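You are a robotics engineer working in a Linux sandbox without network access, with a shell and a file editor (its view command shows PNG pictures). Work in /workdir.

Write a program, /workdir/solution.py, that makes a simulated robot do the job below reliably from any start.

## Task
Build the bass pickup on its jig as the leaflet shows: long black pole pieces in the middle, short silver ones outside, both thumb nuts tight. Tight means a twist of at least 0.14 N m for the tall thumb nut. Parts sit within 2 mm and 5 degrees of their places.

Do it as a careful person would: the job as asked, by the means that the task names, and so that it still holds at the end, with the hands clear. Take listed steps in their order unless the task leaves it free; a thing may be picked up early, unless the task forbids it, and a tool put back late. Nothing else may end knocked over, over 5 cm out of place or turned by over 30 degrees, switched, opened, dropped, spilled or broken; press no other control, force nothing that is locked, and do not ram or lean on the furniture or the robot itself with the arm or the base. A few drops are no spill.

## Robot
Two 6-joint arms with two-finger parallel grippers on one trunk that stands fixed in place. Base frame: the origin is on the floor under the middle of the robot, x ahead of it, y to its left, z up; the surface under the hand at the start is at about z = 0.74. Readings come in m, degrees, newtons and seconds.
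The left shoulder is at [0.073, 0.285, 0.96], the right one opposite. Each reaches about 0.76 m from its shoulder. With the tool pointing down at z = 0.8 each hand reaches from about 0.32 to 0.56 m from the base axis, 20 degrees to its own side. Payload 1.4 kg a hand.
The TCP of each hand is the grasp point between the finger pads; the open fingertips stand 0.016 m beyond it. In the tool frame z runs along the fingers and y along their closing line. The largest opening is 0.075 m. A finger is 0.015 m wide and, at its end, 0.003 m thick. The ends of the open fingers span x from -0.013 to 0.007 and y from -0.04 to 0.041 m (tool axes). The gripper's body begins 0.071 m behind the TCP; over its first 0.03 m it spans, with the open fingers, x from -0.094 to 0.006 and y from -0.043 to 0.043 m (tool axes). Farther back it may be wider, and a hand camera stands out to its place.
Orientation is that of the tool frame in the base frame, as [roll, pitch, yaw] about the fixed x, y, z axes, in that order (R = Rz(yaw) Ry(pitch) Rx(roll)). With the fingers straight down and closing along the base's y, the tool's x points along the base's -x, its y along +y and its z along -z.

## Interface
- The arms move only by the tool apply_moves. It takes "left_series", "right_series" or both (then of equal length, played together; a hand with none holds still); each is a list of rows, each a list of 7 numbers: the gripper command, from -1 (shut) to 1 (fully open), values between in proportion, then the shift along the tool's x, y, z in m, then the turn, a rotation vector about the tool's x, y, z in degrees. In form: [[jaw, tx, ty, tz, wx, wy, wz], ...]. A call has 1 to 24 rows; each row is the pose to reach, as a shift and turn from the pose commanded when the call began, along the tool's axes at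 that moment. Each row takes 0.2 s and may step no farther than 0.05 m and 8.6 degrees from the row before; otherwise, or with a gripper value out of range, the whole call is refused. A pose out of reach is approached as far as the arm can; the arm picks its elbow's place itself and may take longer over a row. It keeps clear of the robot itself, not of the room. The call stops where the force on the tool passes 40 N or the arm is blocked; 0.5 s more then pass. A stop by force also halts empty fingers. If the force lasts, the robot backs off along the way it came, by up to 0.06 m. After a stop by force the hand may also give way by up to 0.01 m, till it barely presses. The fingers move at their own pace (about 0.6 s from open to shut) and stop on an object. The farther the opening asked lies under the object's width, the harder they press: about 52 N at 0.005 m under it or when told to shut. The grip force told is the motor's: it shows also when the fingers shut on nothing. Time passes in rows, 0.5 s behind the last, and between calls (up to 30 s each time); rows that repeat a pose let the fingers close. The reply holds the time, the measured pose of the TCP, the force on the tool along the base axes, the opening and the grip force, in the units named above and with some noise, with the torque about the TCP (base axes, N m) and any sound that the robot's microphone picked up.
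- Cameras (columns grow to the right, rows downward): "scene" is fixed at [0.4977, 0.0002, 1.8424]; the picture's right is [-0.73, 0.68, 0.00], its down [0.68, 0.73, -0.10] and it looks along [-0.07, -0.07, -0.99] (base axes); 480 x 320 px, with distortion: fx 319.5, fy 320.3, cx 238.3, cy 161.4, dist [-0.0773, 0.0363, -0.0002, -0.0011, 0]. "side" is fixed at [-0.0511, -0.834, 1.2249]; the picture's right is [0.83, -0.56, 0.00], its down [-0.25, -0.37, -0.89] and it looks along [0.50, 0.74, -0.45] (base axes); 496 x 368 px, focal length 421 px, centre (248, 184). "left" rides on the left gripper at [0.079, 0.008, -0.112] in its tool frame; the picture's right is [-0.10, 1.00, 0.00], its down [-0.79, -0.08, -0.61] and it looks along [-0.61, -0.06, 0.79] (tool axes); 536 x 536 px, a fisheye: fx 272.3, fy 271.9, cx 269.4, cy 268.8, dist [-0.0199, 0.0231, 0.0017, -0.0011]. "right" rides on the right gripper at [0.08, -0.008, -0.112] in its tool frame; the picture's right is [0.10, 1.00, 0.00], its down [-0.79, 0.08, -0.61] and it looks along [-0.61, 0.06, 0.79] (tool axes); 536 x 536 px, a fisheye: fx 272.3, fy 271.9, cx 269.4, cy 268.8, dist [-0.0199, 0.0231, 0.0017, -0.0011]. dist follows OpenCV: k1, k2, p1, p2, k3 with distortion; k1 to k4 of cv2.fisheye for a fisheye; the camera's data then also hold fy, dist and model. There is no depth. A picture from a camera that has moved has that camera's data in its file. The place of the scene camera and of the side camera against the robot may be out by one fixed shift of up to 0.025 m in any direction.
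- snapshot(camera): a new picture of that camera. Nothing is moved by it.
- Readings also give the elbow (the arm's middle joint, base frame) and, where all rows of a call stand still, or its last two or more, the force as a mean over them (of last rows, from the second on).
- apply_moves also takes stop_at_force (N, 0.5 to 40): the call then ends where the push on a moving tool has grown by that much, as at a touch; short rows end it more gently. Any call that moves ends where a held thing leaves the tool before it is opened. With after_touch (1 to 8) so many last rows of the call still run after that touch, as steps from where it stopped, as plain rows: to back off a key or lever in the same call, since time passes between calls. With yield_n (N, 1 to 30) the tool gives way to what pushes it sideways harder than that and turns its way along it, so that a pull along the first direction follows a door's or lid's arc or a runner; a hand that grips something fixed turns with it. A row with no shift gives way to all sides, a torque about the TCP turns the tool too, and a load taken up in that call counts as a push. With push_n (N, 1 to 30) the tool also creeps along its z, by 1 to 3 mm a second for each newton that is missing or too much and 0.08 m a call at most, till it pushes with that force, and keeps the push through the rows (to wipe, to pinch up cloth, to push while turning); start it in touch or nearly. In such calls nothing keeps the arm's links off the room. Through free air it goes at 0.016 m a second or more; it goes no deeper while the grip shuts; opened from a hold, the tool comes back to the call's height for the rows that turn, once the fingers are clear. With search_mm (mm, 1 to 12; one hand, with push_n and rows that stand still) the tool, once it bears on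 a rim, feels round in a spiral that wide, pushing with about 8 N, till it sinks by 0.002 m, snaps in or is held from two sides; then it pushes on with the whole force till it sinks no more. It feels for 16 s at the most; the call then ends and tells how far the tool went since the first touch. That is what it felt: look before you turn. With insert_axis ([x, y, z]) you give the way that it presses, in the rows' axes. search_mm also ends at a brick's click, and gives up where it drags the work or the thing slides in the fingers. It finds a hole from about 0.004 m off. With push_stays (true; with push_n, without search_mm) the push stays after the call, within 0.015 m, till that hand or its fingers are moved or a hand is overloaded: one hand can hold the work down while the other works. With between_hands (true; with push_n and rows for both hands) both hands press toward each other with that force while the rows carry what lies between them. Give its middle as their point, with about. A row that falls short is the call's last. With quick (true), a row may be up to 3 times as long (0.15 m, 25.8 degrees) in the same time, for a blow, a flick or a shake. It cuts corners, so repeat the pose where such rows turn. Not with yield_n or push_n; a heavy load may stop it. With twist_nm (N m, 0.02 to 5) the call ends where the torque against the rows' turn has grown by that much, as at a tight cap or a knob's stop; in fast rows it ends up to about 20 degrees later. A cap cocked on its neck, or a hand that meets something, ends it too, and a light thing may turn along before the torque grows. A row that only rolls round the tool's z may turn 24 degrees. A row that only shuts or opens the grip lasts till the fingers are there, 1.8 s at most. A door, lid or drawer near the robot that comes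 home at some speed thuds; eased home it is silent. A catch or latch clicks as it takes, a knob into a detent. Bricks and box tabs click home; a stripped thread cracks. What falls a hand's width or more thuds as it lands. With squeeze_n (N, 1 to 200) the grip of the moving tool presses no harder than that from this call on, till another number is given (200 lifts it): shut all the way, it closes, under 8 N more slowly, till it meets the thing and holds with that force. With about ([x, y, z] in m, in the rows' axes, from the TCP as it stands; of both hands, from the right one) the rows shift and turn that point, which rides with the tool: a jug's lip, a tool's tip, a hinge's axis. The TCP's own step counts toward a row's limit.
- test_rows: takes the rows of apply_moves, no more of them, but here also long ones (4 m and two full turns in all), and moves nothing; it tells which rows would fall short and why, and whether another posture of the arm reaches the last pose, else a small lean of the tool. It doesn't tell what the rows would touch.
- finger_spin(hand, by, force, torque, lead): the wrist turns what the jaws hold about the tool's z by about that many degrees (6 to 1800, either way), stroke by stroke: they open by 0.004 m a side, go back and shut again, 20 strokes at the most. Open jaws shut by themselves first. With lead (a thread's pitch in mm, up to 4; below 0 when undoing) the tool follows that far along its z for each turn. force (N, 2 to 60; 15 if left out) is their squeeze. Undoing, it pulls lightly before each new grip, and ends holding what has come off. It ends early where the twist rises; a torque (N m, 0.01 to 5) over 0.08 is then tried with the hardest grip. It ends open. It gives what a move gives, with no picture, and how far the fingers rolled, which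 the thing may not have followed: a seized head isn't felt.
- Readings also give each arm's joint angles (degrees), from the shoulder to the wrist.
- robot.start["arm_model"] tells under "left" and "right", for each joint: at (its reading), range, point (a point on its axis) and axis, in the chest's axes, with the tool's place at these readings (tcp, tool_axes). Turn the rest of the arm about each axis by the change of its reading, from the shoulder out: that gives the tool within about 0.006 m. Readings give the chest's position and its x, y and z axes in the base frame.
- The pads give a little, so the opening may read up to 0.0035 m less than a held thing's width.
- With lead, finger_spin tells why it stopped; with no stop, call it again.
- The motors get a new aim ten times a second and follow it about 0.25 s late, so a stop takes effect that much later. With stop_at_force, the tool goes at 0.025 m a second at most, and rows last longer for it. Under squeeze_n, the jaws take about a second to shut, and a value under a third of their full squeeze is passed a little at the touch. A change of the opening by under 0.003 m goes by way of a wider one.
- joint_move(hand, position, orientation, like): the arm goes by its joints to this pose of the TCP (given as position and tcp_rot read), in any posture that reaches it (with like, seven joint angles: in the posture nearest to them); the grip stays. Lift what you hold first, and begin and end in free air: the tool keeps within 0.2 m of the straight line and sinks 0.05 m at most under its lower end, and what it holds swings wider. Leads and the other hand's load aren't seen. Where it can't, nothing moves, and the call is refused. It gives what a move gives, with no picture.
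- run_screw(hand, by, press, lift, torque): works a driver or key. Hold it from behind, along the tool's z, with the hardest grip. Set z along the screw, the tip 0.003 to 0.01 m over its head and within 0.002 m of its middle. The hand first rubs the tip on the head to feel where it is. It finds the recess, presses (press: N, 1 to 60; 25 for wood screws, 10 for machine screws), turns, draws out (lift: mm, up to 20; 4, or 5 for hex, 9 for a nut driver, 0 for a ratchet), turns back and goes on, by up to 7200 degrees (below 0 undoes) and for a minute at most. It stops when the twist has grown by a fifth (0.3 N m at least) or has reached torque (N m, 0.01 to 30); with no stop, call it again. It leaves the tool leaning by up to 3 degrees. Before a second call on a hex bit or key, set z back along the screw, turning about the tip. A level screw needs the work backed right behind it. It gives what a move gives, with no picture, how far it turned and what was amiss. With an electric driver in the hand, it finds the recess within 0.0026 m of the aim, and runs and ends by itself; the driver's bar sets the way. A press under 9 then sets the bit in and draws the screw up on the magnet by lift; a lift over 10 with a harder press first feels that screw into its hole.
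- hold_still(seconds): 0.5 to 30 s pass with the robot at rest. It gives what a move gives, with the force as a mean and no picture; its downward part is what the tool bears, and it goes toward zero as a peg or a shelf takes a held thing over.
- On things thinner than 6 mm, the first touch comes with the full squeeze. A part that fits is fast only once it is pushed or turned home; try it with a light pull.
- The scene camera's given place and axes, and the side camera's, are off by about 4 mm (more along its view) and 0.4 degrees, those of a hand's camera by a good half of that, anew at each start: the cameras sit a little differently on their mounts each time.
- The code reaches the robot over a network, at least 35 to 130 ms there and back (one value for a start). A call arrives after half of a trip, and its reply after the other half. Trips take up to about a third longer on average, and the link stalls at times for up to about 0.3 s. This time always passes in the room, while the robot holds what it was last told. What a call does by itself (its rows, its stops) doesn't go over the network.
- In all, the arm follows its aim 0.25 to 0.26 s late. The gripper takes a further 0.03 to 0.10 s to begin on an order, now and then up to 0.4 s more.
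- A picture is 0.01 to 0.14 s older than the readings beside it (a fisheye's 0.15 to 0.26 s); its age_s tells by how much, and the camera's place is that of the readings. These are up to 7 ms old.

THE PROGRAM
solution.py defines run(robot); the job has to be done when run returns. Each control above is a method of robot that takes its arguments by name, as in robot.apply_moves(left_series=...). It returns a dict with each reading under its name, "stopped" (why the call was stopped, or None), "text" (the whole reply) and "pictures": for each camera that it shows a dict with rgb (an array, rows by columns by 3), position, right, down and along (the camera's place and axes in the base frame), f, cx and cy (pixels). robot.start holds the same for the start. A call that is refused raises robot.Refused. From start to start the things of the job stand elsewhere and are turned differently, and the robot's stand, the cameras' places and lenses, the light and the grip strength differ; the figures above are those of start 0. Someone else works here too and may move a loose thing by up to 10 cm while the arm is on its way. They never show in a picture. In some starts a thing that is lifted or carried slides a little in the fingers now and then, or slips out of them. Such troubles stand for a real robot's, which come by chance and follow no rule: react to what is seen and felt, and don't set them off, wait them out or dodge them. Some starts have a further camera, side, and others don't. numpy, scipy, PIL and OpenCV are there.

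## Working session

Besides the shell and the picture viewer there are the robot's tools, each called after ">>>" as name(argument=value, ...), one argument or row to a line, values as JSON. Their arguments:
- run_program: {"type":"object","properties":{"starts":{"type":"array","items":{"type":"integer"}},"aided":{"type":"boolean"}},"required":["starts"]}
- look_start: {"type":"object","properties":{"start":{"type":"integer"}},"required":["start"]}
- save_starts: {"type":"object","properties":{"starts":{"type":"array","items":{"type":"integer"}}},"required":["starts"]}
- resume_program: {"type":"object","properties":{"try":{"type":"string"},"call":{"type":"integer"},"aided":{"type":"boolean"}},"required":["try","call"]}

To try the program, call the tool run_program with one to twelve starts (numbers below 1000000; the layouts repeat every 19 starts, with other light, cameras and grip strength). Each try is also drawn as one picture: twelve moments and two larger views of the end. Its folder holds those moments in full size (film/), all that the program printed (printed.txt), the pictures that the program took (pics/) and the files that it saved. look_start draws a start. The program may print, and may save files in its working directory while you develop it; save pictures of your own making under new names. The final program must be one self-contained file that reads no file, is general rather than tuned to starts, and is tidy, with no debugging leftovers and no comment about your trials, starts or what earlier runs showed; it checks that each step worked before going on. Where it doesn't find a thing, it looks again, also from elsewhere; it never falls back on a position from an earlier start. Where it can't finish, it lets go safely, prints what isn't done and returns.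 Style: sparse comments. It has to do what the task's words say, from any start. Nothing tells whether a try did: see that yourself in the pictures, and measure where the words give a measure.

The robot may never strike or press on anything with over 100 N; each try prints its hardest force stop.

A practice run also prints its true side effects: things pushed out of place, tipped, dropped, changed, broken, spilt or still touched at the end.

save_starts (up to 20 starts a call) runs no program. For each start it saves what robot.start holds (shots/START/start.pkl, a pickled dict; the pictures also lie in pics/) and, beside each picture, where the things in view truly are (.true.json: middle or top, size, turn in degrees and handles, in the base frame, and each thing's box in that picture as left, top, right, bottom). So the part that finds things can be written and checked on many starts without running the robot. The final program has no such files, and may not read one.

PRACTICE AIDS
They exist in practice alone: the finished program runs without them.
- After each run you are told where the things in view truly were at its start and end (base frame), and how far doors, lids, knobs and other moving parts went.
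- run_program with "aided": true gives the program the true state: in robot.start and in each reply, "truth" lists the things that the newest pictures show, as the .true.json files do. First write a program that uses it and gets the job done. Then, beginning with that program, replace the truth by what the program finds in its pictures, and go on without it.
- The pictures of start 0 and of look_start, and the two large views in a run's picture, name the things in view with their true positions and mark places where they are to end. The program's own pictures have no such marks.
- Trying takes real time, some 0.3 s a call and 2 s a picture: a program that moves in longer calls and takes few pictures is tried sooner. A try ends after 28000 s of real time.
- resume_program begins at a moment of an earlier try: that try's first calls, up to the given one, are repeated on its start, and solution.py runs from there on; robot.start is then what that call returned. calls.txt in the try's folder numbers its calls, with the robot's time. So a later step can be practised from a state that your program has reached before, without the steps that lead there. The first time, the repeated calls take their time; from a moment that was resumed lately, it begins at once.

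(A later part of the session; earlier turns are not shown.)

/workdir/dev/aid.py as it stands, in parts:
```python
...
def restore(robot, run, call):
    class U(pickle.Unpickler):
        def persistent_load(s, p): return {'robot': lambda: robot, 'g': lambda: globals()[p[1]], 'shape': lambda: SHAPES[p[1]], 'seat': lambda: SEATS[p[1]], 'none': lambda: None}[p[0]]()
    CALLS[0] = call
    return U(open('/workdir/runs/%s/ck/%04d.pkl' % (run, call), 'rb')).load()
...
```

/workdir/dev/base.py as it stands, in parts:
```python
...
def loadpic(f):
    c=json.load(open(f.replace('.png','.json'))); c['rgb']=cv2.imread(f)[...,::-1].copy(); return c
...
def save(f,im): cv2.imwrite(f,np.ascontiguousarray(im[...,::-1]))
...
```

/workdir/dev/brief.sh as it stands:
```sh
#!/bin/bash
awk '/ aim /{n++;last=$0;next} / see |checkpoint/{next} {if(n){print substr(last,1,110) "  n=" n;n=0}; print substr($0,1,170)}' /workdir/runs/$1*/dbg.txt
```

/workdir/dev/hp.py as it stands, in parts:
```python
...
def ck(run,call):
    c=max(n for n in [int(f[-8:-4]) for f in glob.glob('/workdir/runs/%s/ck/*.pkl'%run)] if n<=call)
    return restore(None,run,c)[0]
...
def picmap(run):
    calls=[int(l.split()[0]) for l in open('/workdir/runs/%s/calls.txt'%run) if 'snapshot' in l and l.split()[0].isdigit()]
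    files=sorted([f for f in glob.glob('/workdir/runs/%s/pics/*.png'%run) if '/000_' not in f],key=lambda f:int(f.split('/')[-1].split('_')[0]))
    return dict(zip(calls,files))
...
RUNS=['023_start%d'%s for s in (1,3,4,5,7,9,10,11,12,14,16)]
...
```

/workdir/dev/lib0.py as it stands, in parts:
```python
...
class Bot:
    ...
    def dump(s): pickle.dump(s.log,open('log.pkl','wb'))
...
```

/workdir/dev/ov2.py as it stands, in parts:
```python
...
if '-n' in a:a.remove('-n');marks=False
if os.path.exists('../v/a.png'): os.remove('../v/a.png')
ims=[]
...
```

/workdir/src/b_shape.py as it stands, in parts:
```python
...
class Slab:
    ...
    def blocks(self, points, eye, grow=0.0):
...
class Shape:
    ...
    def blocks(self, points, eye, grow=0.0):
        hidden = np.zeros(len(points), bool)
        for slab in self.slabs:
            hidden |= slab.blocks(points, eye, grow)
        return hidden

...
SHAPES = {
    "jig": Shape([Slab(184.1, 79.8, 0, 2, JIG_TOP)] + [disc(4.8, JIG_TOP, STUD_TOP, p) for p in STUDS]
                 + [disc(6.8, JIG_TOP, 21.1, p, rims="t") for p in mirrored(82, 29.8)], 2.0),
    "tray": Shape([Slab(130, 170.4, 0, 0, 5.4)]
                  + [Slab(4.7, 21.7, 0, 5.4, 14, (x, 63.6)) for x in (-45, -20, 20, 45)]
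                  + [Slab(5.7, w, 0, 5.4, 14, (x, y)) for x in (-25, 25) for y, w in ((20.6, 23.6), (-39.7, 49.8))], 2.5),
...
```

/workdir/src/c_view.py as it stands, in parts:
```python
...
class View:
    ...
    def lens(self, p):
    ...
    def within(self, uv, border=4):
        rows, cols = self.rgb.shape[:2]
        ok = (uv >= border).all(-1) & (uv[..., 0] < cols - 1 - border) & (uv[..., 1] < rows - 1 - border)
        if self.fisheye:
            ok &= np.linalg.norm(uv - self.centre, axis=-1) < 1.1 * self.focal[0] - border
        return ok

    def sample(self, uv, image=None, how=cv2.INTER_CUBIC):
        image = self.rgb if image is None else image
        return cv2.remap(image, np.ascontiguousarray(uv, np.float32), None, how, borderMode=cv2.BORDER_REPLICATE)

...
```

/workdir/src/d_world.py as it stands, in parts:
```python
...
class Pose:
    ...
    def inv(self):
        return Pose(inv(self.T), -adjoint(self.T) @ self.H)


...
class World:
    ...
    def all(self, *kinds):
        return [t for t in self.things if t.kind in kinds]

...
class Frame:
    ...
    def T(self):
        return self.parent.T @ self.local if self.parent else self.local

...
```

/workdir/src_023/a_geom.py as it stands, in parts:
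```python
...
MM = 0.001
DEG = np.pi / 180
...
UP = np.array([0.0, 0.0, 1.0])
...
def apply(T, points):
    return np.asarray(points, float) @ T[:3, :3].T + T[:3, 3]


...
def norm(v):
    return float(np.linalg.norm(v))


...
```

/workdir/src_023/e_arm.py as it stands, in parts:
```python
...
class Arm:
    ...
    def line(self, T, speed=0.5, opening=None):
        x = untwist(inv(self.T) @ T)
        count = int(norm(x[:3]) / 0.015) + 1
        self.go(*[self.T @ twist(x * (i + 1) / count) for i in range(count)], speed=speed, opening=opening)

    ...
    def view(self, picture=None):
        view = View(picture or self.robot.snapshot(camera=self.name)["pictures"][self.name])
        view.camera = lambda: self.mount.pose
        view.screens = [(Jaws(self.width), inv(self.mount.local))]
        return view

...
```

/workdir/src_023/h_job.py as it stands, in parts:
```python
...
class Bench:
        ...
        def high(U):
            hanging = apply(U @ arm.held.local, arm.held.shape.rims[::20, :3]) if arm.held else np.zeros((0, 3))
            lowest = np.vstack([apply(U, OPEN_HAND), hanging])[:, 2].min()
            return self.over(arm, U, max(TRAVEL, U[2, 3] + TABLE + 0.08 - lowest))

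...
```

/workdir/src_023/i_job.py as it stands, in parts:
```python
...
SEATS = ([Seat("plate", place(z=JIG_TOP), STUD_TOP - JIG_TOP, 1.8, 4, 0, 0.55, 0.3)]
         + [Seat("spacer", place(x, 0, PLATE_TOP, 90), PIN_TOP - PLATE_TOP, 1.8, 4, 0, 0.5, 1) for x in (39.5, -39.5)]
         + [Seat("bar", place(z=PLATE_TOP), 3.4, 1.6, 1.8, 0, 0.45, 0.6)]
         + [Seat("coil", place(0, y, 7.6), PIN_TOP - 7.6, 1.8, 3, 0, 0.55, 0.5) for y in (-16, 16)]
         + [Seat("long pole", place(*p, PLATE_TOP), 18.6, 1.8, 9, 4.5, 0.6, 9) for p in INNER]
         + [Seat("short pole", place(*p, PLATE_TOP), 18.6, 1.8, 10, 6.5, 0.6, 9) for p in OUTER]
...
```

View /workdir/v/a.png

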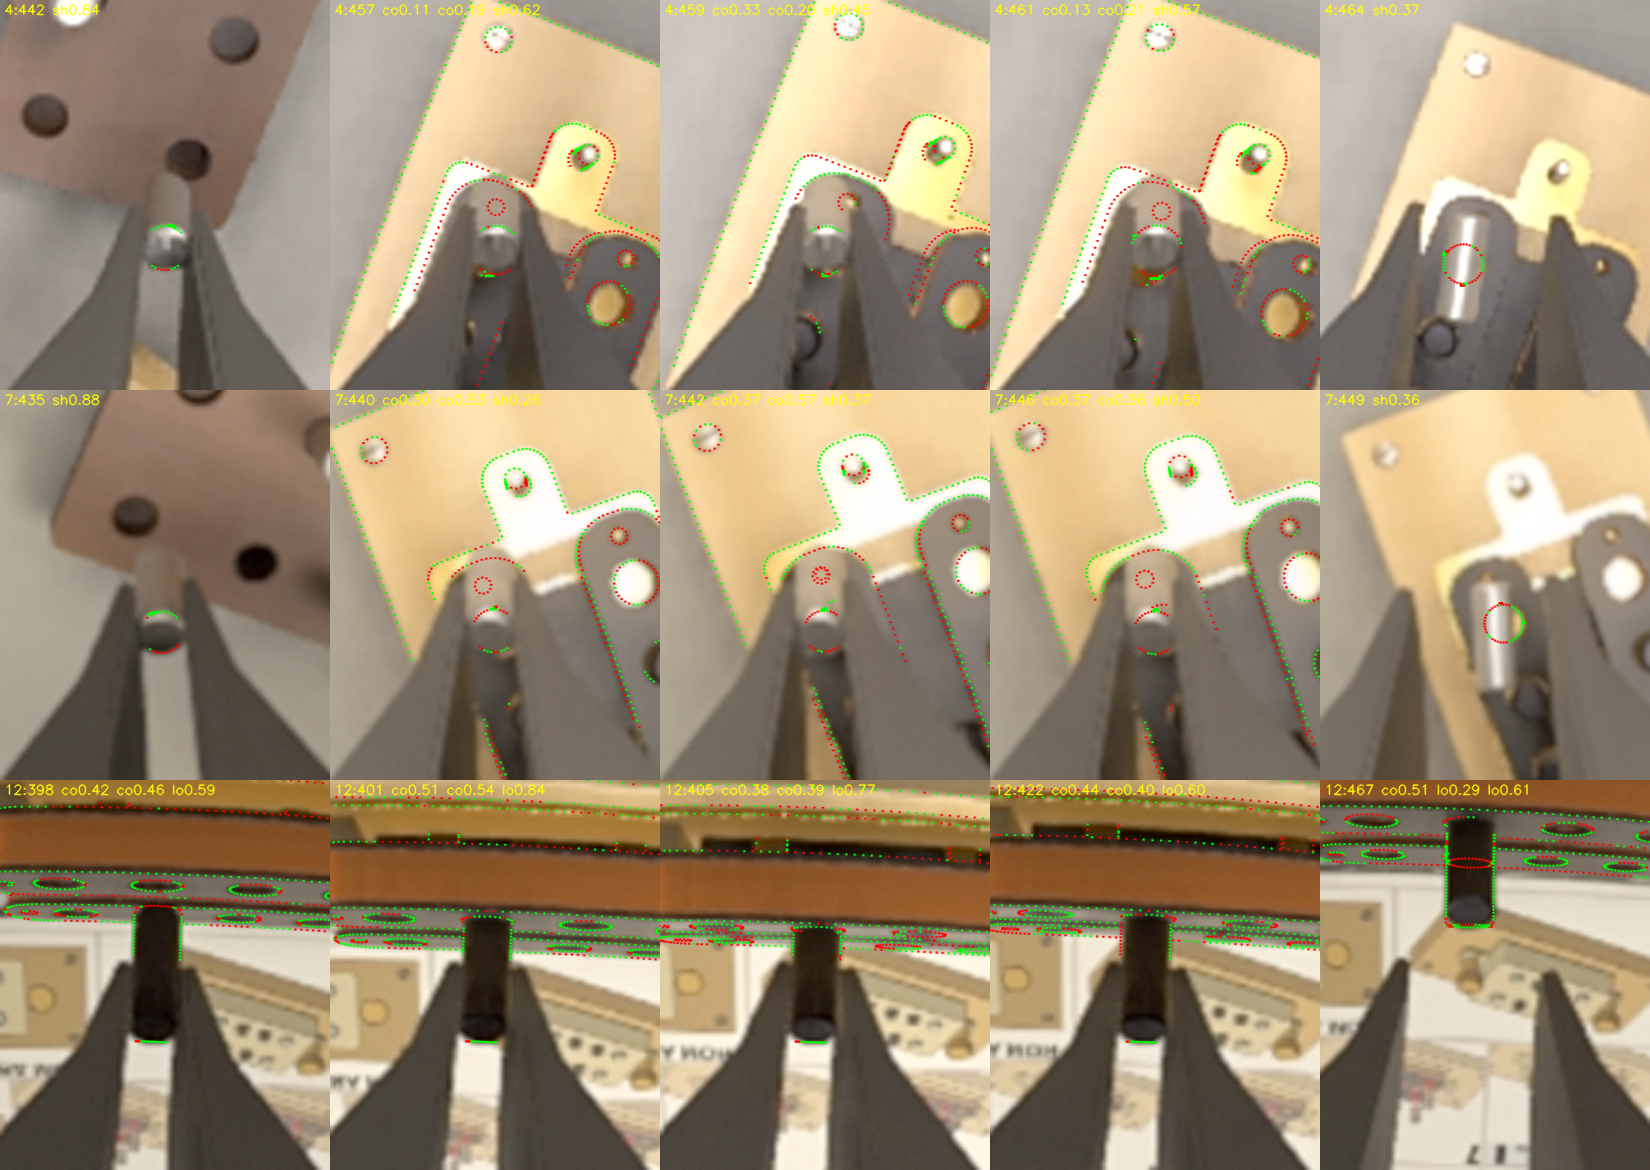

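```bash
cd /workdir/dev; cat > b6.py <<'E'
from hp import *
rows=[]
def patch(view,world,T,pts,skip):
    cam=inv(view.camera().T);p=apply(cam@T,pts);keep=view.within(view.lens(p))
    for sh,U in view.screens+[(t.shape,cam@t.T) for t in world.things if t.seat and 'pole' in t.kind and t is not skip]:
        keep&=~sh.blocks(apply(inv(U),p),inv(U)[:3,3],0.8*MM)
    return view.sample(view.lens(p)[None])[0][keep]
ring=np.array([(r*np.cos(a),r*np.sin(a),0) for r in (1.5,3) for a in np.arange(8)*np.pi/4])*MM
for run in RUNS:
    pm=picmap(run)
    for f in sorted(glob.glob('/workdir/runs/%s/ck/*.pkl'%run)):
        c=int(f[-8:-4]);job,i=restore(None,run,c)
        if not 6<=i<=14: continue
        k=max(n for n in pm if n<=c);arm=[a for a in job.arms if a.name in pm[k]][0];v=arm.view(loadpic(pm[k]));P=job.world.all('plate')[0].T
        top=np.vstack([patch(v,job.world,P,np.array([(x,y+dy,20.2) for x in (-19,0,19) for dy in (-6,6)])*MM,None) for y in (16,-16)])
        ref=np.median(top,0)+5
        for j in range(6,14):
            s=SEATS[j];own=[t for t in job.world.things if t.seat is s];T=P@s.T;eye=apply(inv(T),v.camera().T[:3,3]);slant=np.arctan2(norm(eye[:2]),eye[2]-.0186)/DEG
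            a=patch(v,job.world,T,ring+UP*.0186,own[0] if own else None);b=patch(v,job.world,T,ring+UP*SHAPES[s.kind].high[2],own[0] if own else None)
            if len(a)<8 or len(b)<8: continue
            ra,rb=np.log((np.median(a,0).clip(0)+5)/ref),np.log((np.median(b,0).clip(0)+5)/ref)
            rows.append((int(run[9:]),c,j,(1 if j<10 else 2)*bool(own),j==i-1,slant,ra.mean(),ra[0]-ra[2],rb.mean(),rb[0]-rb[2]))
R=np.array(rows,float);pickle.dump(R,open('/tmp/b6.pkl','wb'))
im=np.full((600,1500,3),255,np.uint8)
for k,(xi,yi,x0,x1) in enumerate(((5,7,0,80),(6,7,-1.5,1.5),(8,9,-1.5,1.5))):
    for g in np.arange(-.5,2.1,.5): cv2.line(im,(k*500,int(480-g*220)),(k*500+480,int(480-g*220)),(220,220,220) if g else (150,150,150))
    for g in np.linspace(x0,x1,9 if k==0 else 7): cv2.line(im,(int(k*500+(g-x0)/(x1-x0)*480),0),(int(k*500+(g-x0)/(x1-x0)*480),600),(220,220,220))
    for r in R: cv2.circle(im,(int(k*500+(r[xi]-x0)/(x1-x0)*480),int(480-r[yi]*220)),3,((255,120,0),(0,0,0),(0,120,255))[int(r[3])],-1 if r[4] or not r[3] else 1)
save('../v/a.png',im)
for r in R:
    if r[3] and r[7]>.45 or not r[3] and r[7]<.6: print(r.round(2))
E
python3 b6.py
```

```text
[  1.   224.    12.     0.     0.    75.41  -0.71   0.44   0.28   0.35]
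[  1.   466.     6.     1.     0.    32.09  -1.25   0.51  -0.33  -0.02]
[  1.   492.     6.     1.     0.    40.12  -1.41   0.64  -0.78   0.02]
[  1.   492.     7.     1.     0.    36.58  -1.23   0.88  -0.03  -0.05]
[  1.   492.     8.     1.     1.    44.33  -1.4    0.62  -0.68   0.02]
[  1.   563.    12.     0.     0.    74.93  -0.42   0.46  -0.04   0.65]
[  1.   590.     6.     1.     0.    49.72  -1.47   0.6   -0.46   0.04]
[  1.   590.     7.     1.     0.    47.69  -1.6    0.46  -0.23  -0.01]
[  1.   590.     9.     1.     0.    51.38  -1.14   0.68  -0.26   0.1 ]
[  1.   620.     6.     1.     0.    31.26  -0.97   0.48  -0.35  -0.02]
[  1.   620.     8.     1.     0.    27.54  -0.63   0.46  -0.43   0.  ]
[  1.   646.     6.     1.     0.    34.58  -1.11   0.66  -0.78   0.06]
[  1.   646.     7.     1.     0.    29.65  -0.81   0.78   0.19  -0.08]
[  1.   646.     8.     1.     0.    39.17  -1.18   0.65  -0.66   0.02]
[  1.   646.     9.     1.     0.    35.6   -1.14   0.87   0.14  -0.07]
[  1.   672.     7.     1.     0.    34.16  -0.86   0.72  -0.52   0.02]
[  1.   672.     9.     1.     0.    38.75  -1.01   0.66  -0.33  -0.01]
[  3.   275.     6.     1.     1.    48.1   -1.22   0.75  -0.32   0.01]
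[  3.   316.     6.     1.     0.    50.45  -1.35   0.56  -0.32   0.05]
[  3.   341.     6.     1.     0.    53.42  -1.62   0.54  -0.34   0.05]
[  3.   341.     7.     1.     0.    49.95  -1.64   0.53   0.01  -0.01]
[  3.   341.     8.     1.     1.    50.41  -1.38   0.58  -0.42   0.05]
[  3.   379.     6.     1.     0.    53.78  -1.52   0.49  -0.22   0.09]
[  3.   379.     7.     1.     0.    49.79  -1.33   0.46  -0.2    0.03]
[  3.   379.     8.     1.     0.    51.53  -1.13   0.66  -0.23   0.04]
[  3.   407.     6.     1.     0.    47.98  -1.27   0.72  -0.28   0.02]
[  3.   407.     7.     1.     0.    44.57  -1.2    0.76   0.34  -0.05]
[  3.   407.     8.     1.     0.    43.74  -1.37   0.55  -0.43   0.03]
[  3.   407.     9.     1.     0.    38.97  -1.57   0.58   0.16  -0.05]
[  3.   407.    10.     2.     1.    51.81   0.45   0.46   1.18   0.05]
[  3.   431.     6.     1.     0.    47.44  -1.3    0.66  -0.25   0.04]
[  3.   431.     7.     1.     0.    42.55  -1.33   0.51  -0.11  -0.02]
[  3.   431.     8.     1.     0.    44.3   -1.18   0.58  -0.3    0.01]
[  3.   431.     9.     1.     0.    37.96  -1.11   0.5   -0.28  -0.01]
[  3.   466.     6.     1.     0.    53.54  -1.56   0.64  -0.33   0.03]
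[  3.   466.     7.     1.     0.    50.8   -1.31   0.6    0.16  -0.  ]
[  3.   466.     8.     1.     0.    50.57  -1.61   0.51  -0.48   0.05]
[  3.   466.     9.     1.     0.    46.99  -1.59   0.48   0.02  -0.02]
[  3.   466.    10.     2.     0.    56.26   0.15   0.52   1.18   0.  ]
[  3.   495.     6.     1.     0.    56.47  -1.39   0.62  -0.02   0.07]
[  3.   495.     7.     1.     0.    53.29  -1.24   0.49  -0.02   0.  ]
[  3.   495.     8.     1.     0.    54.23  -1.41   0.5   -0.19   0.02]
[  3.   495.    10.     2.     0.    58.59   0.55   0.48   1.33  -0.01]
[  4.   391.     6.     1.     0.    53.61  -1.34   0.48  -0.29   0.07]
[  4.   423.     7.     1.     0.    52.53  -1.31   0.56  -0.28  -0.  ]
[  4.   423.     8.     1.     0.    45.34  -1.33   0.46  -0.27  -0.04]
[  4.   498.     6.     1.     0.    35.71  -1.39   0.67   0.04  -0.09]
[  4.   498.     7.     1.     0.    39.18  -1.37   0.48  -0.76   0.  ]
[  4.   498.     8.     1.     0.    29.86  -0.94   0.62   0.11  -0.1 ]
[  4.   498.     9.     1.     0.    34.63  -1.07   0.54  -0.88   0.03]
[  4.   525.     7.     1.     0.    57.33  -1.13   0.56  -0.01   0.05]
[  4.   525.     9.     1.     0.    54.84  -1.17   0.47  -0.18   0.02]
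[  4.   551.     6.     1.     0.    49.14  -1.18   0.71  -0.21  -0.  ]
[  4.   551.     8.     1.     0.    45.24  -1.58   0.49  -0.18  -0.06]
[  4.   551.    10.     2.     0.    52.53  -0.54   1.93   0.02   0.09]
[  5.   282.     6.     1.     1.    27.48  -1.06   0.45  -0.61  -0.04]
[  5.   344.     6.     1.     0.    28.31  -1.25   0.52  -0.54  -0.05]
[  5.   344.     7.     1.     0.    27.32  -1.18   0.61   0.07  -0.04]
[  5.   392.     7.     1.     0.    37.8   -1.19   0.55  -0.08  -0.04]
[  5.   420.    13.     0.     0.     7.72   1.14   0.1    1.08   0.25]
[  5.   450.     8.     1.     0.    36.6   -1.86   0.64   0.08  -0.07]
[  5.   479.     6.     1.     0.    33.66  -1.     0.61  -0.77   0.03]
[  5.   479.     7.     1.     0.    28.77  -0.86   0.46   0.17  -0.11]
[  5.   479.     8.     1.     0.    38.32  -1.23   0.61  -0.63  -0.02]
[  5.   479.     9.     1.     0.    34.79  -1.19   0.73   0.17  -0.1 ]
[  5.   509.     6.     1.     0.    36.68  -0.95   0.5   -0.22  -0.  ]
[  5.   509.     8.     1.     0.    39.98  -0.9    0.52  -0.22  -0.  ]
[  5.   509.     9.     1.     0.    34.62  -0.87   0.62  -0.4   -0.05]
[  7.   281.     7.     0.     0.     3.53   1.05   0.27   1.     0.36]
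[  7.   281.     9.     0.     0.     4.46   0.99   0.4    0.95   0.47]
[  7.   281.    11.     0.     0.     9.25   0.97   0.45   0.88   0.57]
[  7.   306.     6.     1.     1.    27.83  -0.71   0.47  -0.39  -0.05]
[  7.   338.     7.     1.     1.    29.96  -0.68   0.52  -0.73   0.01]
[  7.   378.     8.     1.     1.    29.99  -1.04   0.6   -1.03   0.08]
[  7.   416.     6.     1.     0.    33.03  -1.06   0.47  -0.47   0.01]
[  7.   416.     9.     1.     1.    29.55  -0.29   2.06  -0.02   0.38]
[  7.   449.    11.     0.     0.     7.35   1.03  -0.12   1.02  -0.1 ]
[  7.   482.     7.     1.     0.    34.3   -1.06   0.76  -0.1   -0.05]
[  7.   506.     8.     1.     0.    24.45  -0.84   0.47  -0.71  -0.02]
[  7.   506.     9.     1.     0.    25.65  -0.51   1.83  -0.1    0.92]
[  7.   536.     6.     1.     0.    29.72  -0.68   0.45  -0.3   -0.03]
[  7.   536.     8.     1.     0.    32.25  -0.85   0.52  -0.45   0.01]
[  7.   536.     9.     1.     0.    25.22  -0.28   1.78   0.     0.77]
[  7.   536.    10.     2.     0.    28.1    0.2    0.84   0.87   0.11]
[  9.   271.     6.     1.     1.    42.87  -1.25   0.69  -0.45   0.02]
[  9.   449.     8.     1.     0.    61.95  -1.06   0.54   0.12  -0.02]
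[  9.   449.     9.     1.     1.    59.15  -1.09   0.48  -0.01   0.1 ]
[  9.   478.     6.     1.     0.    38.06  -1.67   0.59  -0.38  -0.05]
[  9.   478.     7.     1.     0.    34.52  -1.56   0.77   0.28  -0.06]
[  9.   478.     8.     1.     0.    33.57  -1.48   0.56  -0.7   -0.04]
[  9.   529.     7.     1.     0.    44.31  -1.23   0.59   0.11  -0.02]
[  9.   529.     8.     1.     0.    45.79  -1.4    0.46  -0.19  -0.02]
[  9.   557.     6.     1.     0.    55.95  -1.83   0.52  -0.22  -0.01]
[  9.   557.     7.     1.     0.    53.4   -1.33   0.5    0.23  -0.01]
[ 10.   431.     6.     1.     1.    48.28  -1.42   0.58  -0.36   0.  ]
[ 10.   663.     6.     1.     0.    53.98  -1.64   0.47  -0.25  -0.03]
[ 10.   663.     7.     1.     0.    50.77  -1.45   0.45   0.15  -0.03]
[ 10.   663.     8.     1.     1.    51.06  -1.68   0.49  -0.41  -0.02]
[ 10.   693.     7.     1.     0.    43.81  -1.05   0.56  -0.31  -0.02]
[ 10.   693.     9.     1.     1.    47.89  -1.     0.6   -0.19  -0.04]
[ 10.   746.     6.     1.     0.    54.92  -1.42   0.49  -0.22   0.05]
[ 10.   746.     7.     1.     0.    51.57  -1.32   0.5   -0.21  -0.03]
[ 10.   746.     8.     1.     0.    57.6   -1.36   0.64  -0.09   0.05]
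[ 10.   746.     9.     1.     0.    55.03  -1.04   0.61  -0.11   0.02]
[ 10.   786.     7.     1.     0.    47.15  -1.22   0.55  -0.31  -0.01]
[ 10.   786.     8.     1.     0.    53.08  -1.31   0.6   -0.13   0.04]
[ 10.   858.     6.     1.     0.    61.95  -1.72   0.55  -0.08   0.02]
[ 10.   858.     7.     1.     0.    59.71  -1.53   0.64   0.2   -0.02]
[ 10.   858.     8.     1.     0.    59.61  -1.62   0.64  -0.18   0.02]
[  11.   1289.     13.      0.      0.      1.39    1.02    0.29    1.01    0.31]
[  11.   1331.      6.      1.      0.     54.8    -1.31    0.56   -0.24    0.06]
[  11.   1331.      8.      1.      0.     57.5    -1.33    0.53   -0.13    0.06]
[  11.   1331.      9.      1.      0.     54.93   -1.03    0.62   -0.12    0.1 ]
[  11.   1361.      6.      1.      0.     36.73   -1.12    0.49   -0.21    0.02]
[  11.   1414.      7.      1.      0.     48.67   -1.53    0.45    0.27    0.01]
[  11.   1441.      8.      1.      0.     49.28   -0.99    0.47   -0.01    0.02]
[ 12.   364.     6.     1.     1.    46.89  -1.26   0.54  -0.38   0.02]
[ 12.   534.     6.     1.     0.    47.6   -1.13   0.46  -0.24   0.01]
[ 12.   564.     7.     1.     0.    30.12  -0.82   0.7   -0.66  -0.02]
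[ 12.   564.     8.     1.     1.    29.66  -0.84   0.57   0.19  -0.06]
[ 12.   681.     7.     1.     0.    27.87  -1.16   0.49  -0.04  -0.07]
[ 12.   681.    13.     0.     0.    17.82  -0.97   0.09  -0.81   0.09]
[ 12.   712.     6.     1.     0.    40.89  -1.86   0.58  -0.49  -0.04]
[ 12.   712.     7.     1.     0.    38.94  -1.39   0.94   0.21  -0.08]
[ 12.   712.     9.     1.     0.    43.38  -1.07   0.87  -0.49   0.04]
[ 12.   712.    13.     0.     0.    47.26  -0.51   0.17  -0.44   0.01]
[ 12.   740.    13.     0.     0.    11.17  -0.47   0.22  -0.43   0.05]
[ 12.   771.     6.     1.     0.    32.13  -1.41   0.58  -0.95   0.05]
[ 12.   771.     8.     1.     0.    36.81  -1.58   0.57  -0.76   0.  ]
[ 12.   771.     9.     1.     0.    33.04  -1.13   1.    -0.5    0.04]
[ 12.   771.    13.     0.     0.    38.49  -0.45   0.34  -0.39   0.02]
[ 12.   823.     7.     1.     0.    32.31  -0.9    0.57  -0.48   0.02]
[ 12.   823.     8.     1.     0.    42.52  -1.04   0.49  -0.12   0.  ]
[ 14.   256.     6.     1.     1.    29.66  -1.07   0.64   0.13  -0.05]
[ 14.   288.     6.     1.     0.    21.79  -0.54   0.56  -0.19  -0.05]
[ 14.   288.     7.     1.     1.    27.93  -0.99   0.6   -0.71  -0.04]
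[ 14.   426.     6.     1.     0.    38.37  -1.57   0.48  -0.37  -0.03]
[ 14.   426.     7.     1.     0.    34.85  -1.52   0.75   0.28  -0.04]
[ 14.   478.     7.     1.     0.    46.81  -1.4    0.6    0.18  -0.02]
[ 14.   478.     8.     1.     0.    46.5   -1.54   0.51  -0.47   0.02]
[ 14.   478.    10.     2.     0.    52.61   0.22   0.51   1.19   0.04]
[ 16.   333.     6.     1.     1.    43.54  -1.46   0.54  -0.65   0.07]
[ 16.   365.     6.     1.     0.    28.63  -0.87   0.55  -0.58   0.01]
[ 16.   365.     7.     1.     1.    23.94  -0.73   0.52  -0.48  -0.07]
[ 16.   450.     6.     1.     0.    46.08  -1.1    0.46  -0.13   0.01]
[ 16.   450.     7.     1.     0.    41.12  -1.04   0.45  -0.36  -0.02]
[ 16.   450.     8.     1.     0.    49.19  -1.01   0.57  -0.15  -0.02]
[ 16.   450.     9.     1.     1.    45.36  -1.17   0.53  -0.31   0.01]
[ 16.   496.     6.     1.     0.    48.05  -1.41   0.54  -0.6    0.06]
[ 16.   496.     7.     1.     0.    46.13  -1.5    0.55  -0.17  -0.03]
[ 16.   496.     9.     1.     0.    50.09  -1.12   0.7   -0.23   0.02]
[ 16.   541.     6.     1.     0.    29.38  -0.81   0.52  -0.41  -0.04]
[ 16.   601.     6.     1.     0.    38.18  -1.16   0.5   -0.5    0.01]
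[ 16.   601.     7.     1.     0.    33.46  -0.71   0.62   0.25  -0.08]
[ 16.   601.     8.     1.     0.    42.88  -1.24   0.49  -0.43   0.03]
[ 16.   601.     9.     1.     0.    39.52  -0.87   0.76   0.24  -0.09]
```

View /workdir/v/a.png

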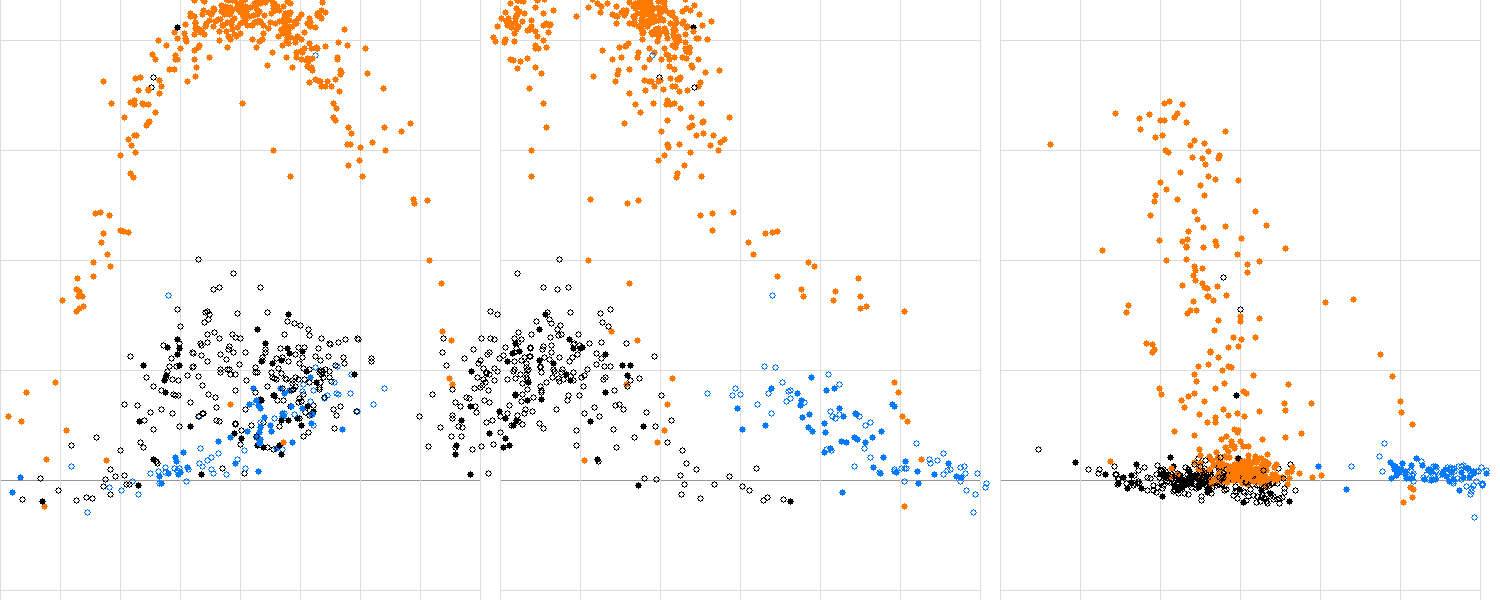

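```bash
cd /workdir/dev; grep -h "left the tool" ../runs/023_start*/dbg.txt -l | wc -l; grep "! apply.*left the tool" ../runs/023_start*/dbg.txt ../runs/021_start*/dbg.txt | cut -c9-75; for s in 9 10 11; do echo == $s; ./brief.sh 023_start$s | grep -E "way|MISHAP|DONE|found|rake" | awk '$1>'$([ $s = 9 ] && echo 440 || echo 230) | cut -c1-95 | sed 's/<.*p\([-0-9]*\) y.*<.*/p\1/' | head -$([ $s = 9 ] && echo 32 || echo 42); done
```

```text
6
023_start10/dbg.txt: 759   ! apply_moves stopped in row 8 (right ha
023_start11/dbg.txt:  57   ! apply_moves stopped in row 7 (left han
023_start11/dbg.txt:1194   ! apply_moves stopped in row 1 (right ha
023_start16/dbg.txt: 249   ! apply_moves stopped in row 7 (left han
023_start5/dbg.txt: 247   ! apply_moves stopped in row 8 (right han
023_start7/dbg.txt: 550   ! apply_moves stopped in row 10 (right ha
023_start9/dbg.txt: 492   ! apply_moves stopped in row 1 (left hand
021_start6/dbg.txt: 298   ! apply_moves stopped in row 17 (left han
021_start8/dbg.txt: 491   ! apply_moves stopped in row 1 (left hand
== 9
 449 DONE 9 long pole 600 1897
 449 way short pole(355,-14,5.2,80,1.0) p20
 478 DONE 10 short pole 701 2031
 478 way short pole(345,-73,5.3,80,0.6) p20
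 491 MISHAP the short pole has left the fingers
 493 MISHAP stopped in row 1 (left hand): the held thing left the tool
 494 way short pole(381,-47,5.3,81,1.0) p25
 529 DONE 11 short pole 766 2248
 529 way short pole(369,-103,5.4,79,0.5) p25
 557 DONE 12 short pole 800 2378
 563   found short pole(336,-58,5.5,80,0.5) 0.46 0.07814815 -0.00864315
 563 way short pole(336,-58,5.5,80,0.5) p5
 569 MISHAP the short pole is not where it was
 576   found short pole(336,-59,5.5,81,0.9) 0.38 0.0556757 0.005612947
 576 way short pole(336,-59,5.5,81,0.9) p10
 613 MISHAP the fingers missed the short pole
 618   found short pole(335,-59,5.5,81,1.4) 0.35 0.059173252 0.016247185
 618 way short pole(335,-59,5.5,81,1.4) p20
 632 MISHAP the fingers missed the short pole
 650   found short pole(162,-85,4.8,-90,90.0) 0.47 -0.30103123 0.084355
 650 MISHAP no short pole can be taken
 675   found short pole(160,140,0.0,0,0.0) 0.45 -0.22925408 0.085373506
 675 MISHAP no short pole can be taken
    trace("MISHAP", mishap)
== 10
 257 DONE 5 coil 417 1108
 258 way long pole(446,-149,5.2,82,0.6) p30
 394 MISHAP the long pole does not go into its seat
 403 way long pole(412,-3,-0.1,90,0.1) p25
 431 DONE 6 long pole 622 2004
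 431 way long pole(408,-174,4.9,82,0.4) p25
 488 DONE 7 long pole 628 2466
 488 way long pole(398,-236,4.8,83,0.5) p35
 626 MISHAP the long pole does not go into its seat
 635 way long pole(406,2,-0.1,-15,0.0) p25
 663 DONE 8 long pole 904 3311
 663 way long pole(435,-210,4.7,85,0.7) p25
 693 DONE 9 long pole 910 3455
 693 way short pole(406,-148,5.2,83,0.5) p25
 695 MISHAP the short pole is not where it was
 696 way short pole(424,-241,4.7,81,0.8) p25
 746 DONE 10 short pole 910 3719
 746 way short pole(434,-181,4.9,81,1.7) p20
 760 MISHAP stopped in row 8 (right hand): the held thing left the tool
 760 way short pole(393,-206,5.0,79,0.6) p20
 786 DONE 11 short pole 910 3852
 790   found short pole(399,-149,5.2,79,0.3) 0.63 0.30540645 -0.09012724
 790 way short pole(399,-149,5.2,79,0.3) p30
 858 DONE 12 short pole 1161 4134
 875   found short pole(430,-157,4.9,78,0.9) 0.34 -0.5560232 0.11399253
 875 way short pole(430,-157,4.9,78,0.9) p25
 887 MISHAP the fingers missed the short pole
 892   found short pole(431,-153,4.9,78,1.8) 0.38 -0.22977878 0.057275463
 892 way short pole(431,-153,4.9,78,1.8) p25
 905 MISHAP the fingers missed the short pole
 944   found short pole(583,-97,4.7,164,90.0) 0.38 0.037641406 0.012451313
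 944 MISHAP no short pole can be taken
1001   found short pole(160,-46,-0.0,-0,0.0) 0.35 -0.36902723 0.047023028
1001 MISHAP no short pole can be taken
1026   found short pole(162,140,0.0,-0,0.0) 0.44 -0.35450327 0.057901412
1026 MISHAP no short pole can be taken
1044   found short pole(162,140,0.0,0,0.0) 0.44 -0.34929028 0.05739984
1044 MISHAP no short pole can be taken
    trace("MISHAP", mishap)
== 11
 267 MISHAP the fingers missed the bar
 281   found bar(655,-109,-0.1,95,0.2) 0.47 -0.32337305 -0.038745105
 281 way bar(655,-109,-0.1,95,0.2) p45
 323 way bar(360,-24,-0.3,-30,0.1) p25
 391 DONE 3 bar 565 1351
 392 way coil(397,168,0.2,78,0.1) p30
 424 DONE 4 coil 607 1439
 425 way coil(571,66,0.0,68,0.2) p40
 452 way coil(383,101,-0.1,90,0.2) p20
 484 DONE 5 coil 697 1617
 485 way long pole(419,5,0.4,-0,0.1) p25
 510 DONE 6 long pole 729 1728
 510 way long pole(361,-140,5.5,85,0.4) p25
 830 MISHAP the long pole does not go into its seat
 839 way long pole(407,8,0.0,105,0.1) p20
 866 DONE 7 long pole 1152 3014
 867 way long pole(356,-200,5.5,85,0.2) p30
1190 MISHAP the long pole does not go into its seat
1193 MISHAP the long pole has left the fingers
1195 MISHAP stopped in row 1 (right hand): the held thing left the tool
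1196 way long pole(390,-173,5.3,87,0.6) p30
1228 DONE 8 long pole 1160 4193
1234   found long pole(427,6,4.7,135,90.0) 0.63 -0.8866344 -0.077883154
1234 way long pole(427,6,4.7,135,90.0) p-40
1289 DONE 9 long pole 1652 4430
1289 way short pole(352,-170,5.5,85,0.5) p25
1331 DONE 10 short pole 1658 4627
1331 way short pole(387,-146,5.4,83,0.5) p20
1361 DONE 11 short pole 1658 4758
1361 way short pole(354,-113,5.5,82,0.3) p25
1414 DONE 12 short pole 1823 4919
1415 way short pole(375,-207,5.4,83,0.4) p25
1441 DONE 13 short pole 1830 5036
1441 rake shell(602,-234,0.5,105,0.4) right 0.99 [-79.36 -27.52   0.  ] [ 547.69 -269.99] 146.2
1455 raked [-5.95 -2.52 -1.45  0.19  1.6   0.18]
1458 way shell(537,-262,0.5,120,0.1) p30
```

```bash
cd /workdir/dev; python3 ov2.py 9:488,490,567,571,573 10:698,757,878,881,883 -b 150,110,390,330 -z 1.4 -n; grep -E "see|aim|grasp" ../runs/023_start9/dbg.txt | awk '$1>=482 && $1<=492' | cut -c1-110; ./brief.sh 023_start11 | awk '$1>=510 && $1<=680' | cut -c1-100 | head -30
```

```text
 482    see 480 l rack:0.80(3.3,1.0) shortpole:0.56(8.3,0.2)
 485    see 482 l rack:0.78(1.5,0.2) shortpole:0.65(7.1,0.1)
 488    see 485 l rack:0.76(0.2,0.0) shortpole:0.57(5.2,0.1)
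 488    see 488 l rack:0.78(0.2,0.0) shortpole:0.56(6.1,0.0)
 488 grasp [-0.59 -0.8   0.39 -0.13 -0.16 -0.09]
 510 sits long pole [0.66 0.  ] [-0. -0. -0.] [-0.  0.  0.]
 510 DONE 6 long pole 729 1728
 510 way long pole(361,-140,5.5,85,0.4) <right w10@0 p25 y15 o24 c0.3> <right w10@0 p25 y-45 o24 c0.
 526 grasp [-0.36  0.24 -0.88  0.07 -0.06  0.04]
 527 width 8.1
 551 aim [  1.48   3.03   4.1   -1.09  -0.07 -11.83] [-0.07 -5.31  0.17  0.86 -0.44  1.31]  n=10
 556 tap [  0.95   5.67   0.85  -0.42   0.39 -11.85] False
 576 aim [  2.52   1.5    5.27  -0.6   -0.05 -19.97] [-1.12 -2.81 -0.32  0.44 -0.61  2.22]  n=10
 581 tap [ -0.79   4.15  -0.01  -0.45   1.21 -18.3 ] False
 601 aim [  1.55   2.66   4.58  -1.49   0.76 -18.16] [ 0.11 -4.7  -0.03  1.19 -1.42  2.02]  n=10
 606 tap [ -1.35   4.    -0.1   -0.76   1.67 -18.19] False
 626 aim [  2.16   1.69   4.69  -0.79   1.2  -14.76] [ 1.15 -3.12 -0.08  0.6  -1.93  1.64]  n=10
 631 tap [  1.48   4.03  -0.27  -0.05   1.83 -14.86] False
 651 aim [-1.06  2.73  3.56 -1.05  1.24 -9.03] [ 1.88 -4.79  0.39  0.83 -1.83  1.  ]  n=10
 656 tap [-0.24  3.55 -0.08 -0.17  1.31 -9.18] False
 676 aim [ 1.84  3.07  4.88 -1.25  0.98 -9.34] [-0.19 -3.44 -0.16  0.97 -1.71  1.04]  n=10
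```

View /workdir/v/a.png

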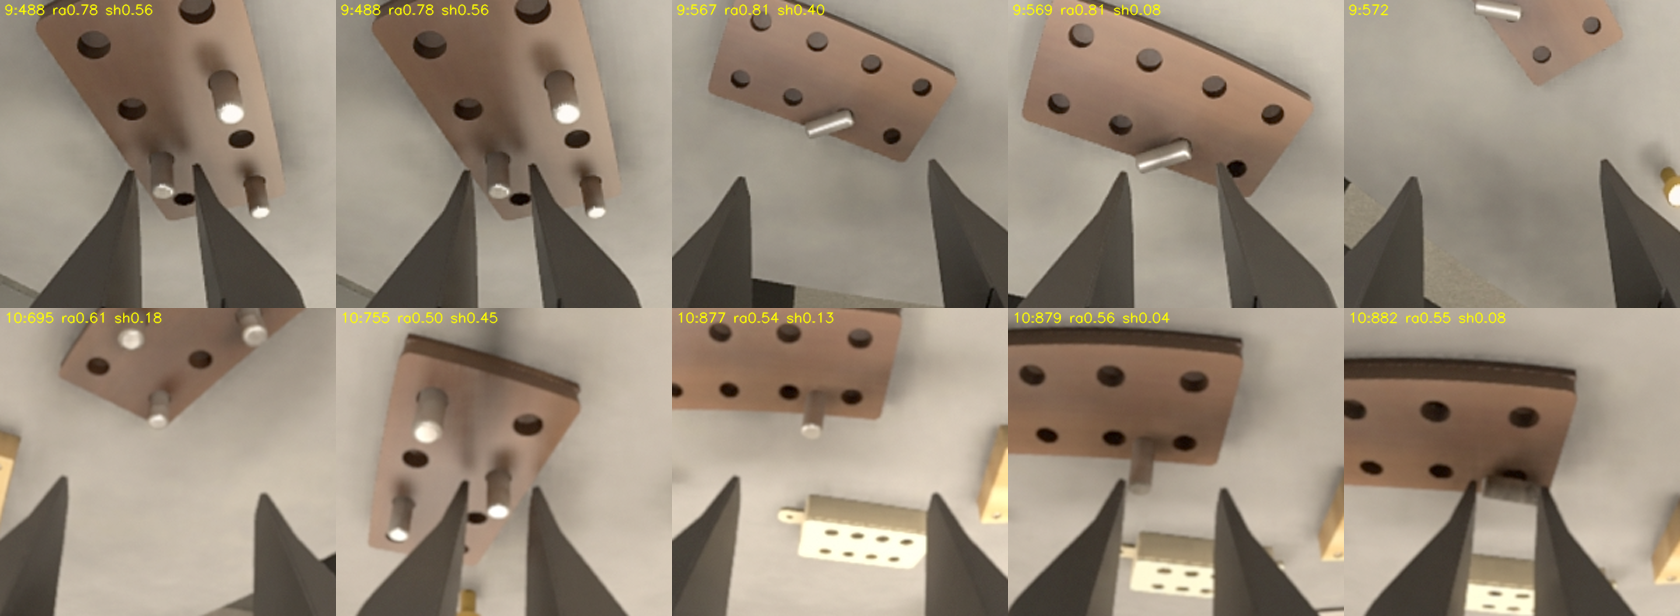

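```bash
cd /workdir/dev; cat > mv.py <<'E'
import sys,numpy as np
np.set_printoptions(precision=2,suppress=True,linewidth=200)
for l in open('/workdir/runs/%s/moves.txt'%sys.argv[1]):
    a=l.split();x=np.array(a[:-1],float)
    if int(sys.argv[2])<=x[0]<=int(sys.argv[3]): print(int(x[0]),a[-1][0],'q',x[3:9].round(0),'want',x[27:33],'got',x[21:27])
E
python3 mv.py 023_start11 529 552;  grep -E " aim" ../runs/023_start11/dbg.txt | awk '$1>=530 && $1<=552' | cut -c1-110; python3 mv.py 023_start10 290 300; grep -E " aim| tap" ../runs/023_start10/dbg.txt | awk '$1>=270 && $1<=310' | cut -c1-110;
```

```text
530 g q [ 23.  21. 120.  31.  66. -73.] want [ 0.01  0.41  0.73 -1.14  0.    0.01] got [ 12.94  24.05 -45.97   2.87  19.09  67.3 ]
532 g q [36. 45. 74. 34. 85. -5.] want [ 0.1   1.08  0.48 -1.51  0.59  0.04] got [ 0.21  2.04  1.34 -2.46  0.59  0.17]
534 n q [36. 47. 75. 31. 85. -5.] want [ 0.    0.3   0.   -1.25  0.   -2.13] got [ 0.22  0.24 -0.03 -0.81 -0.31 -2.19]
536 n q [37. 47. 75. 30. 85. -7.] want [ 0.    0.    0.   -0.38  0.   -2.87] got [ 0.27 -0.05 -0.08 -0.4  -0.39 -2.62]
538 n q [ 37.  47.  75.  30.  85. -10.] want [ 0.    0.12  0.   -0.14  2.5   5.25] got [ 0.21  0.22 -0.03 -0.15  1.98  5.72]
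540 n q [37. 47. 75. 30. 87. -4.] want [0.   0.   0.   0.   1.99 2.66] got [ 0.17  0.02 -0.05  0.03  1.37  2.9 ]
542 n q [37. 47. 75. 30. 88. -1.] want [0.   0.   0.   0.   1.65 1.73] got [0.15 0.   0.01 0.02 1.12 2.05]
544 n q [38. 47. 75. 30. 89.  1.] want [0.   0.   0.   0.   1.26 1.1 ] got [ 0.16  0.02 -0.03  0.    0.61  1.34]
546 n q [38. 47. 75. 30. 90.  2.] want [0.   0.   0.   0.   1.49 1.17] got [ 0.2  -0.02 -0.01  0.15  0.99  1.32]
548 n q [38. 47. 75. 30. 91.  3.] want [ 0.    0.    0.   -0.1   1.52  1.62] got [ 0.08  0.06 -0.1   0.04  0.84  1.87]
550 n q [38. 47. 75. 30. 92.  5.] want [0.   0.   0.   0.   1.27 1.18] got [ 0.14 -0.01 -0.01  0.09  0.79  1.34]
552 n q [38. 47. 75. 30. 92.  7.] want [-0.35  0.    0.   -0.1   0.    0.  ] got [-0.27 -0.08  0.04 -0.08 -0.31  0.15]
 533 aim [-3.44  2.71  5.76  0.61  0.54  0.15] [ 9.09 -4.96 -0.52 -0.6  -1.33 -0.02]
 535 aim [-0.16  2.98  4.51 -0.18 -0.02  2.31] [ 2.91 -5.31 -0.    0.08 -0.55 -0.26]
 537 aim [ 2.98  3.59  5.72 -1.06 -0.8   5.13] [-1.67 -6.39 -0.51  0.8   0.17 -0.57]
 539 aim [ 2.43  4.21  4.15 -0.33 -0.43 -0.54] [-1.62 -7.3   0.14  0.22 -0.05  0.06]
 541 aim [ 2.18  3.93  4.02 -0.34 -0.26 -3.57] [-1.28 -6.83  0.2   0.22 -0.21  0.4 ]
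 543 aim [ 1.93  3.25  4.01 -0.52 -0.2  -5.72] [-0.86 -5.69  0.21  0.38 -0.29  0.64]
 545 aim [ 2.06  3.94  3.97 -0.5  -0.19 -7.04] [-1.11 -6.84  0.22  0.36 -0.29  0.78]
 547 aim [ 1.56  3.73  4.01 -0.88 -0.08 -8.44] [-0.24 -6.48  0.21  0.68 -0.41  0.94]
 549 aim [  1.83   3.23   4.11  -0.9   -0.15 -10.42] [-0.64 -5.65  0.16  0.7  -0.35  1.16]
 551 aim [  1.48   3.03   4.1   -1.09  -0.07 -11.83] [-0.07 -5.31  0.17  0.86 -0.44  1.31]
292 g q [35. 51. 76. 22. 93.  2.] want [-0.08 -0.84  4.63 -5.44  0.04  0.7 ] got [-0.12 -0.96  4.28 -5.6  -0.03  0.59]
294 n q [34. 50. 80. 17. 93.  3.] want [-0.   -1.79 -0.   -0.   -0.   -0.  ] got [ 0.06 -1.17  0.06  0.34  0.04  0.01]
296 n q [35. 48. 80. 17. 93.  3.] want [ 0.   -1.18  0.    2.03  0.    0.  ] got [ 0.13 -1.21  0.14  1.82  0.06 -0.02]
298 n q [35. 47. 80. 19. 93.  3.] want [0.   0.   0.   0.24 0.   0.  ] got [-0.01  0.02  0.01  0.42  0.01  0.04]
 280 aim [-3.21 -1.75  7.34  0.46  6.67 -0.34] [ 9.35  3.23 -1.19 -0.34 -8.27  0.04]
 282 aim [-0.47  0.82 -0.62  0.52  3.93 -0.12] [ 0.43 -1.39  2.13 -0.44 -4.29  0.01]
 284 aim [-0.11 -0.21 -0.08 -0.02  1.53  0.66] [ 0.13  0.34  1.91  0.01 -1.69 -0.07]
 286 aim [2.11 0.66 3.06 0.22 0.97 0.12] [-1.82 -0.96  0.6  -0.16 -1.43 -0.01]
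 288 aim [ 1.72 -0.15  2.68 -0.26  1.17  0.58] [-1.38  0.38  0.76  0.23 -1.61 -0.06]
 291 tap [ 2.32  0.07 -5.91 -0.4   1.54  0.6 ] True
 295 aim [ 6.64  0.48 -2.59  0.04 -1.48  0.09] [-12.53  -0.92   2.95  -0.05   1.95  -0.01]
 297 aim [ 2.33  0.18  4.31 -0.14 -0.76  0.05] [-1.52 -0.09  0.08  0.15  0.34 -0.01]
 299 aim [ 0.99 -0.04  3.07 -0.28 -0.4  -0.01] [0.05 0.21 0.6  0.25 0.09 0.  ]
 303 tap [ 0.42 -0.03 -1.5  -0.36 -0.05 -0.01] False
 305 aim [-1.81 -0.13 -0.07 -0.39 -0.26 -0.01] [2.98 0.22 1.91 0.32 0.3  0.  ]
 307 aim [ 1.63  0.08  4.15 -0.38 -1.09 -0.05] [-0.43  0.07  0.15  0.34  0.73  0.01]
```

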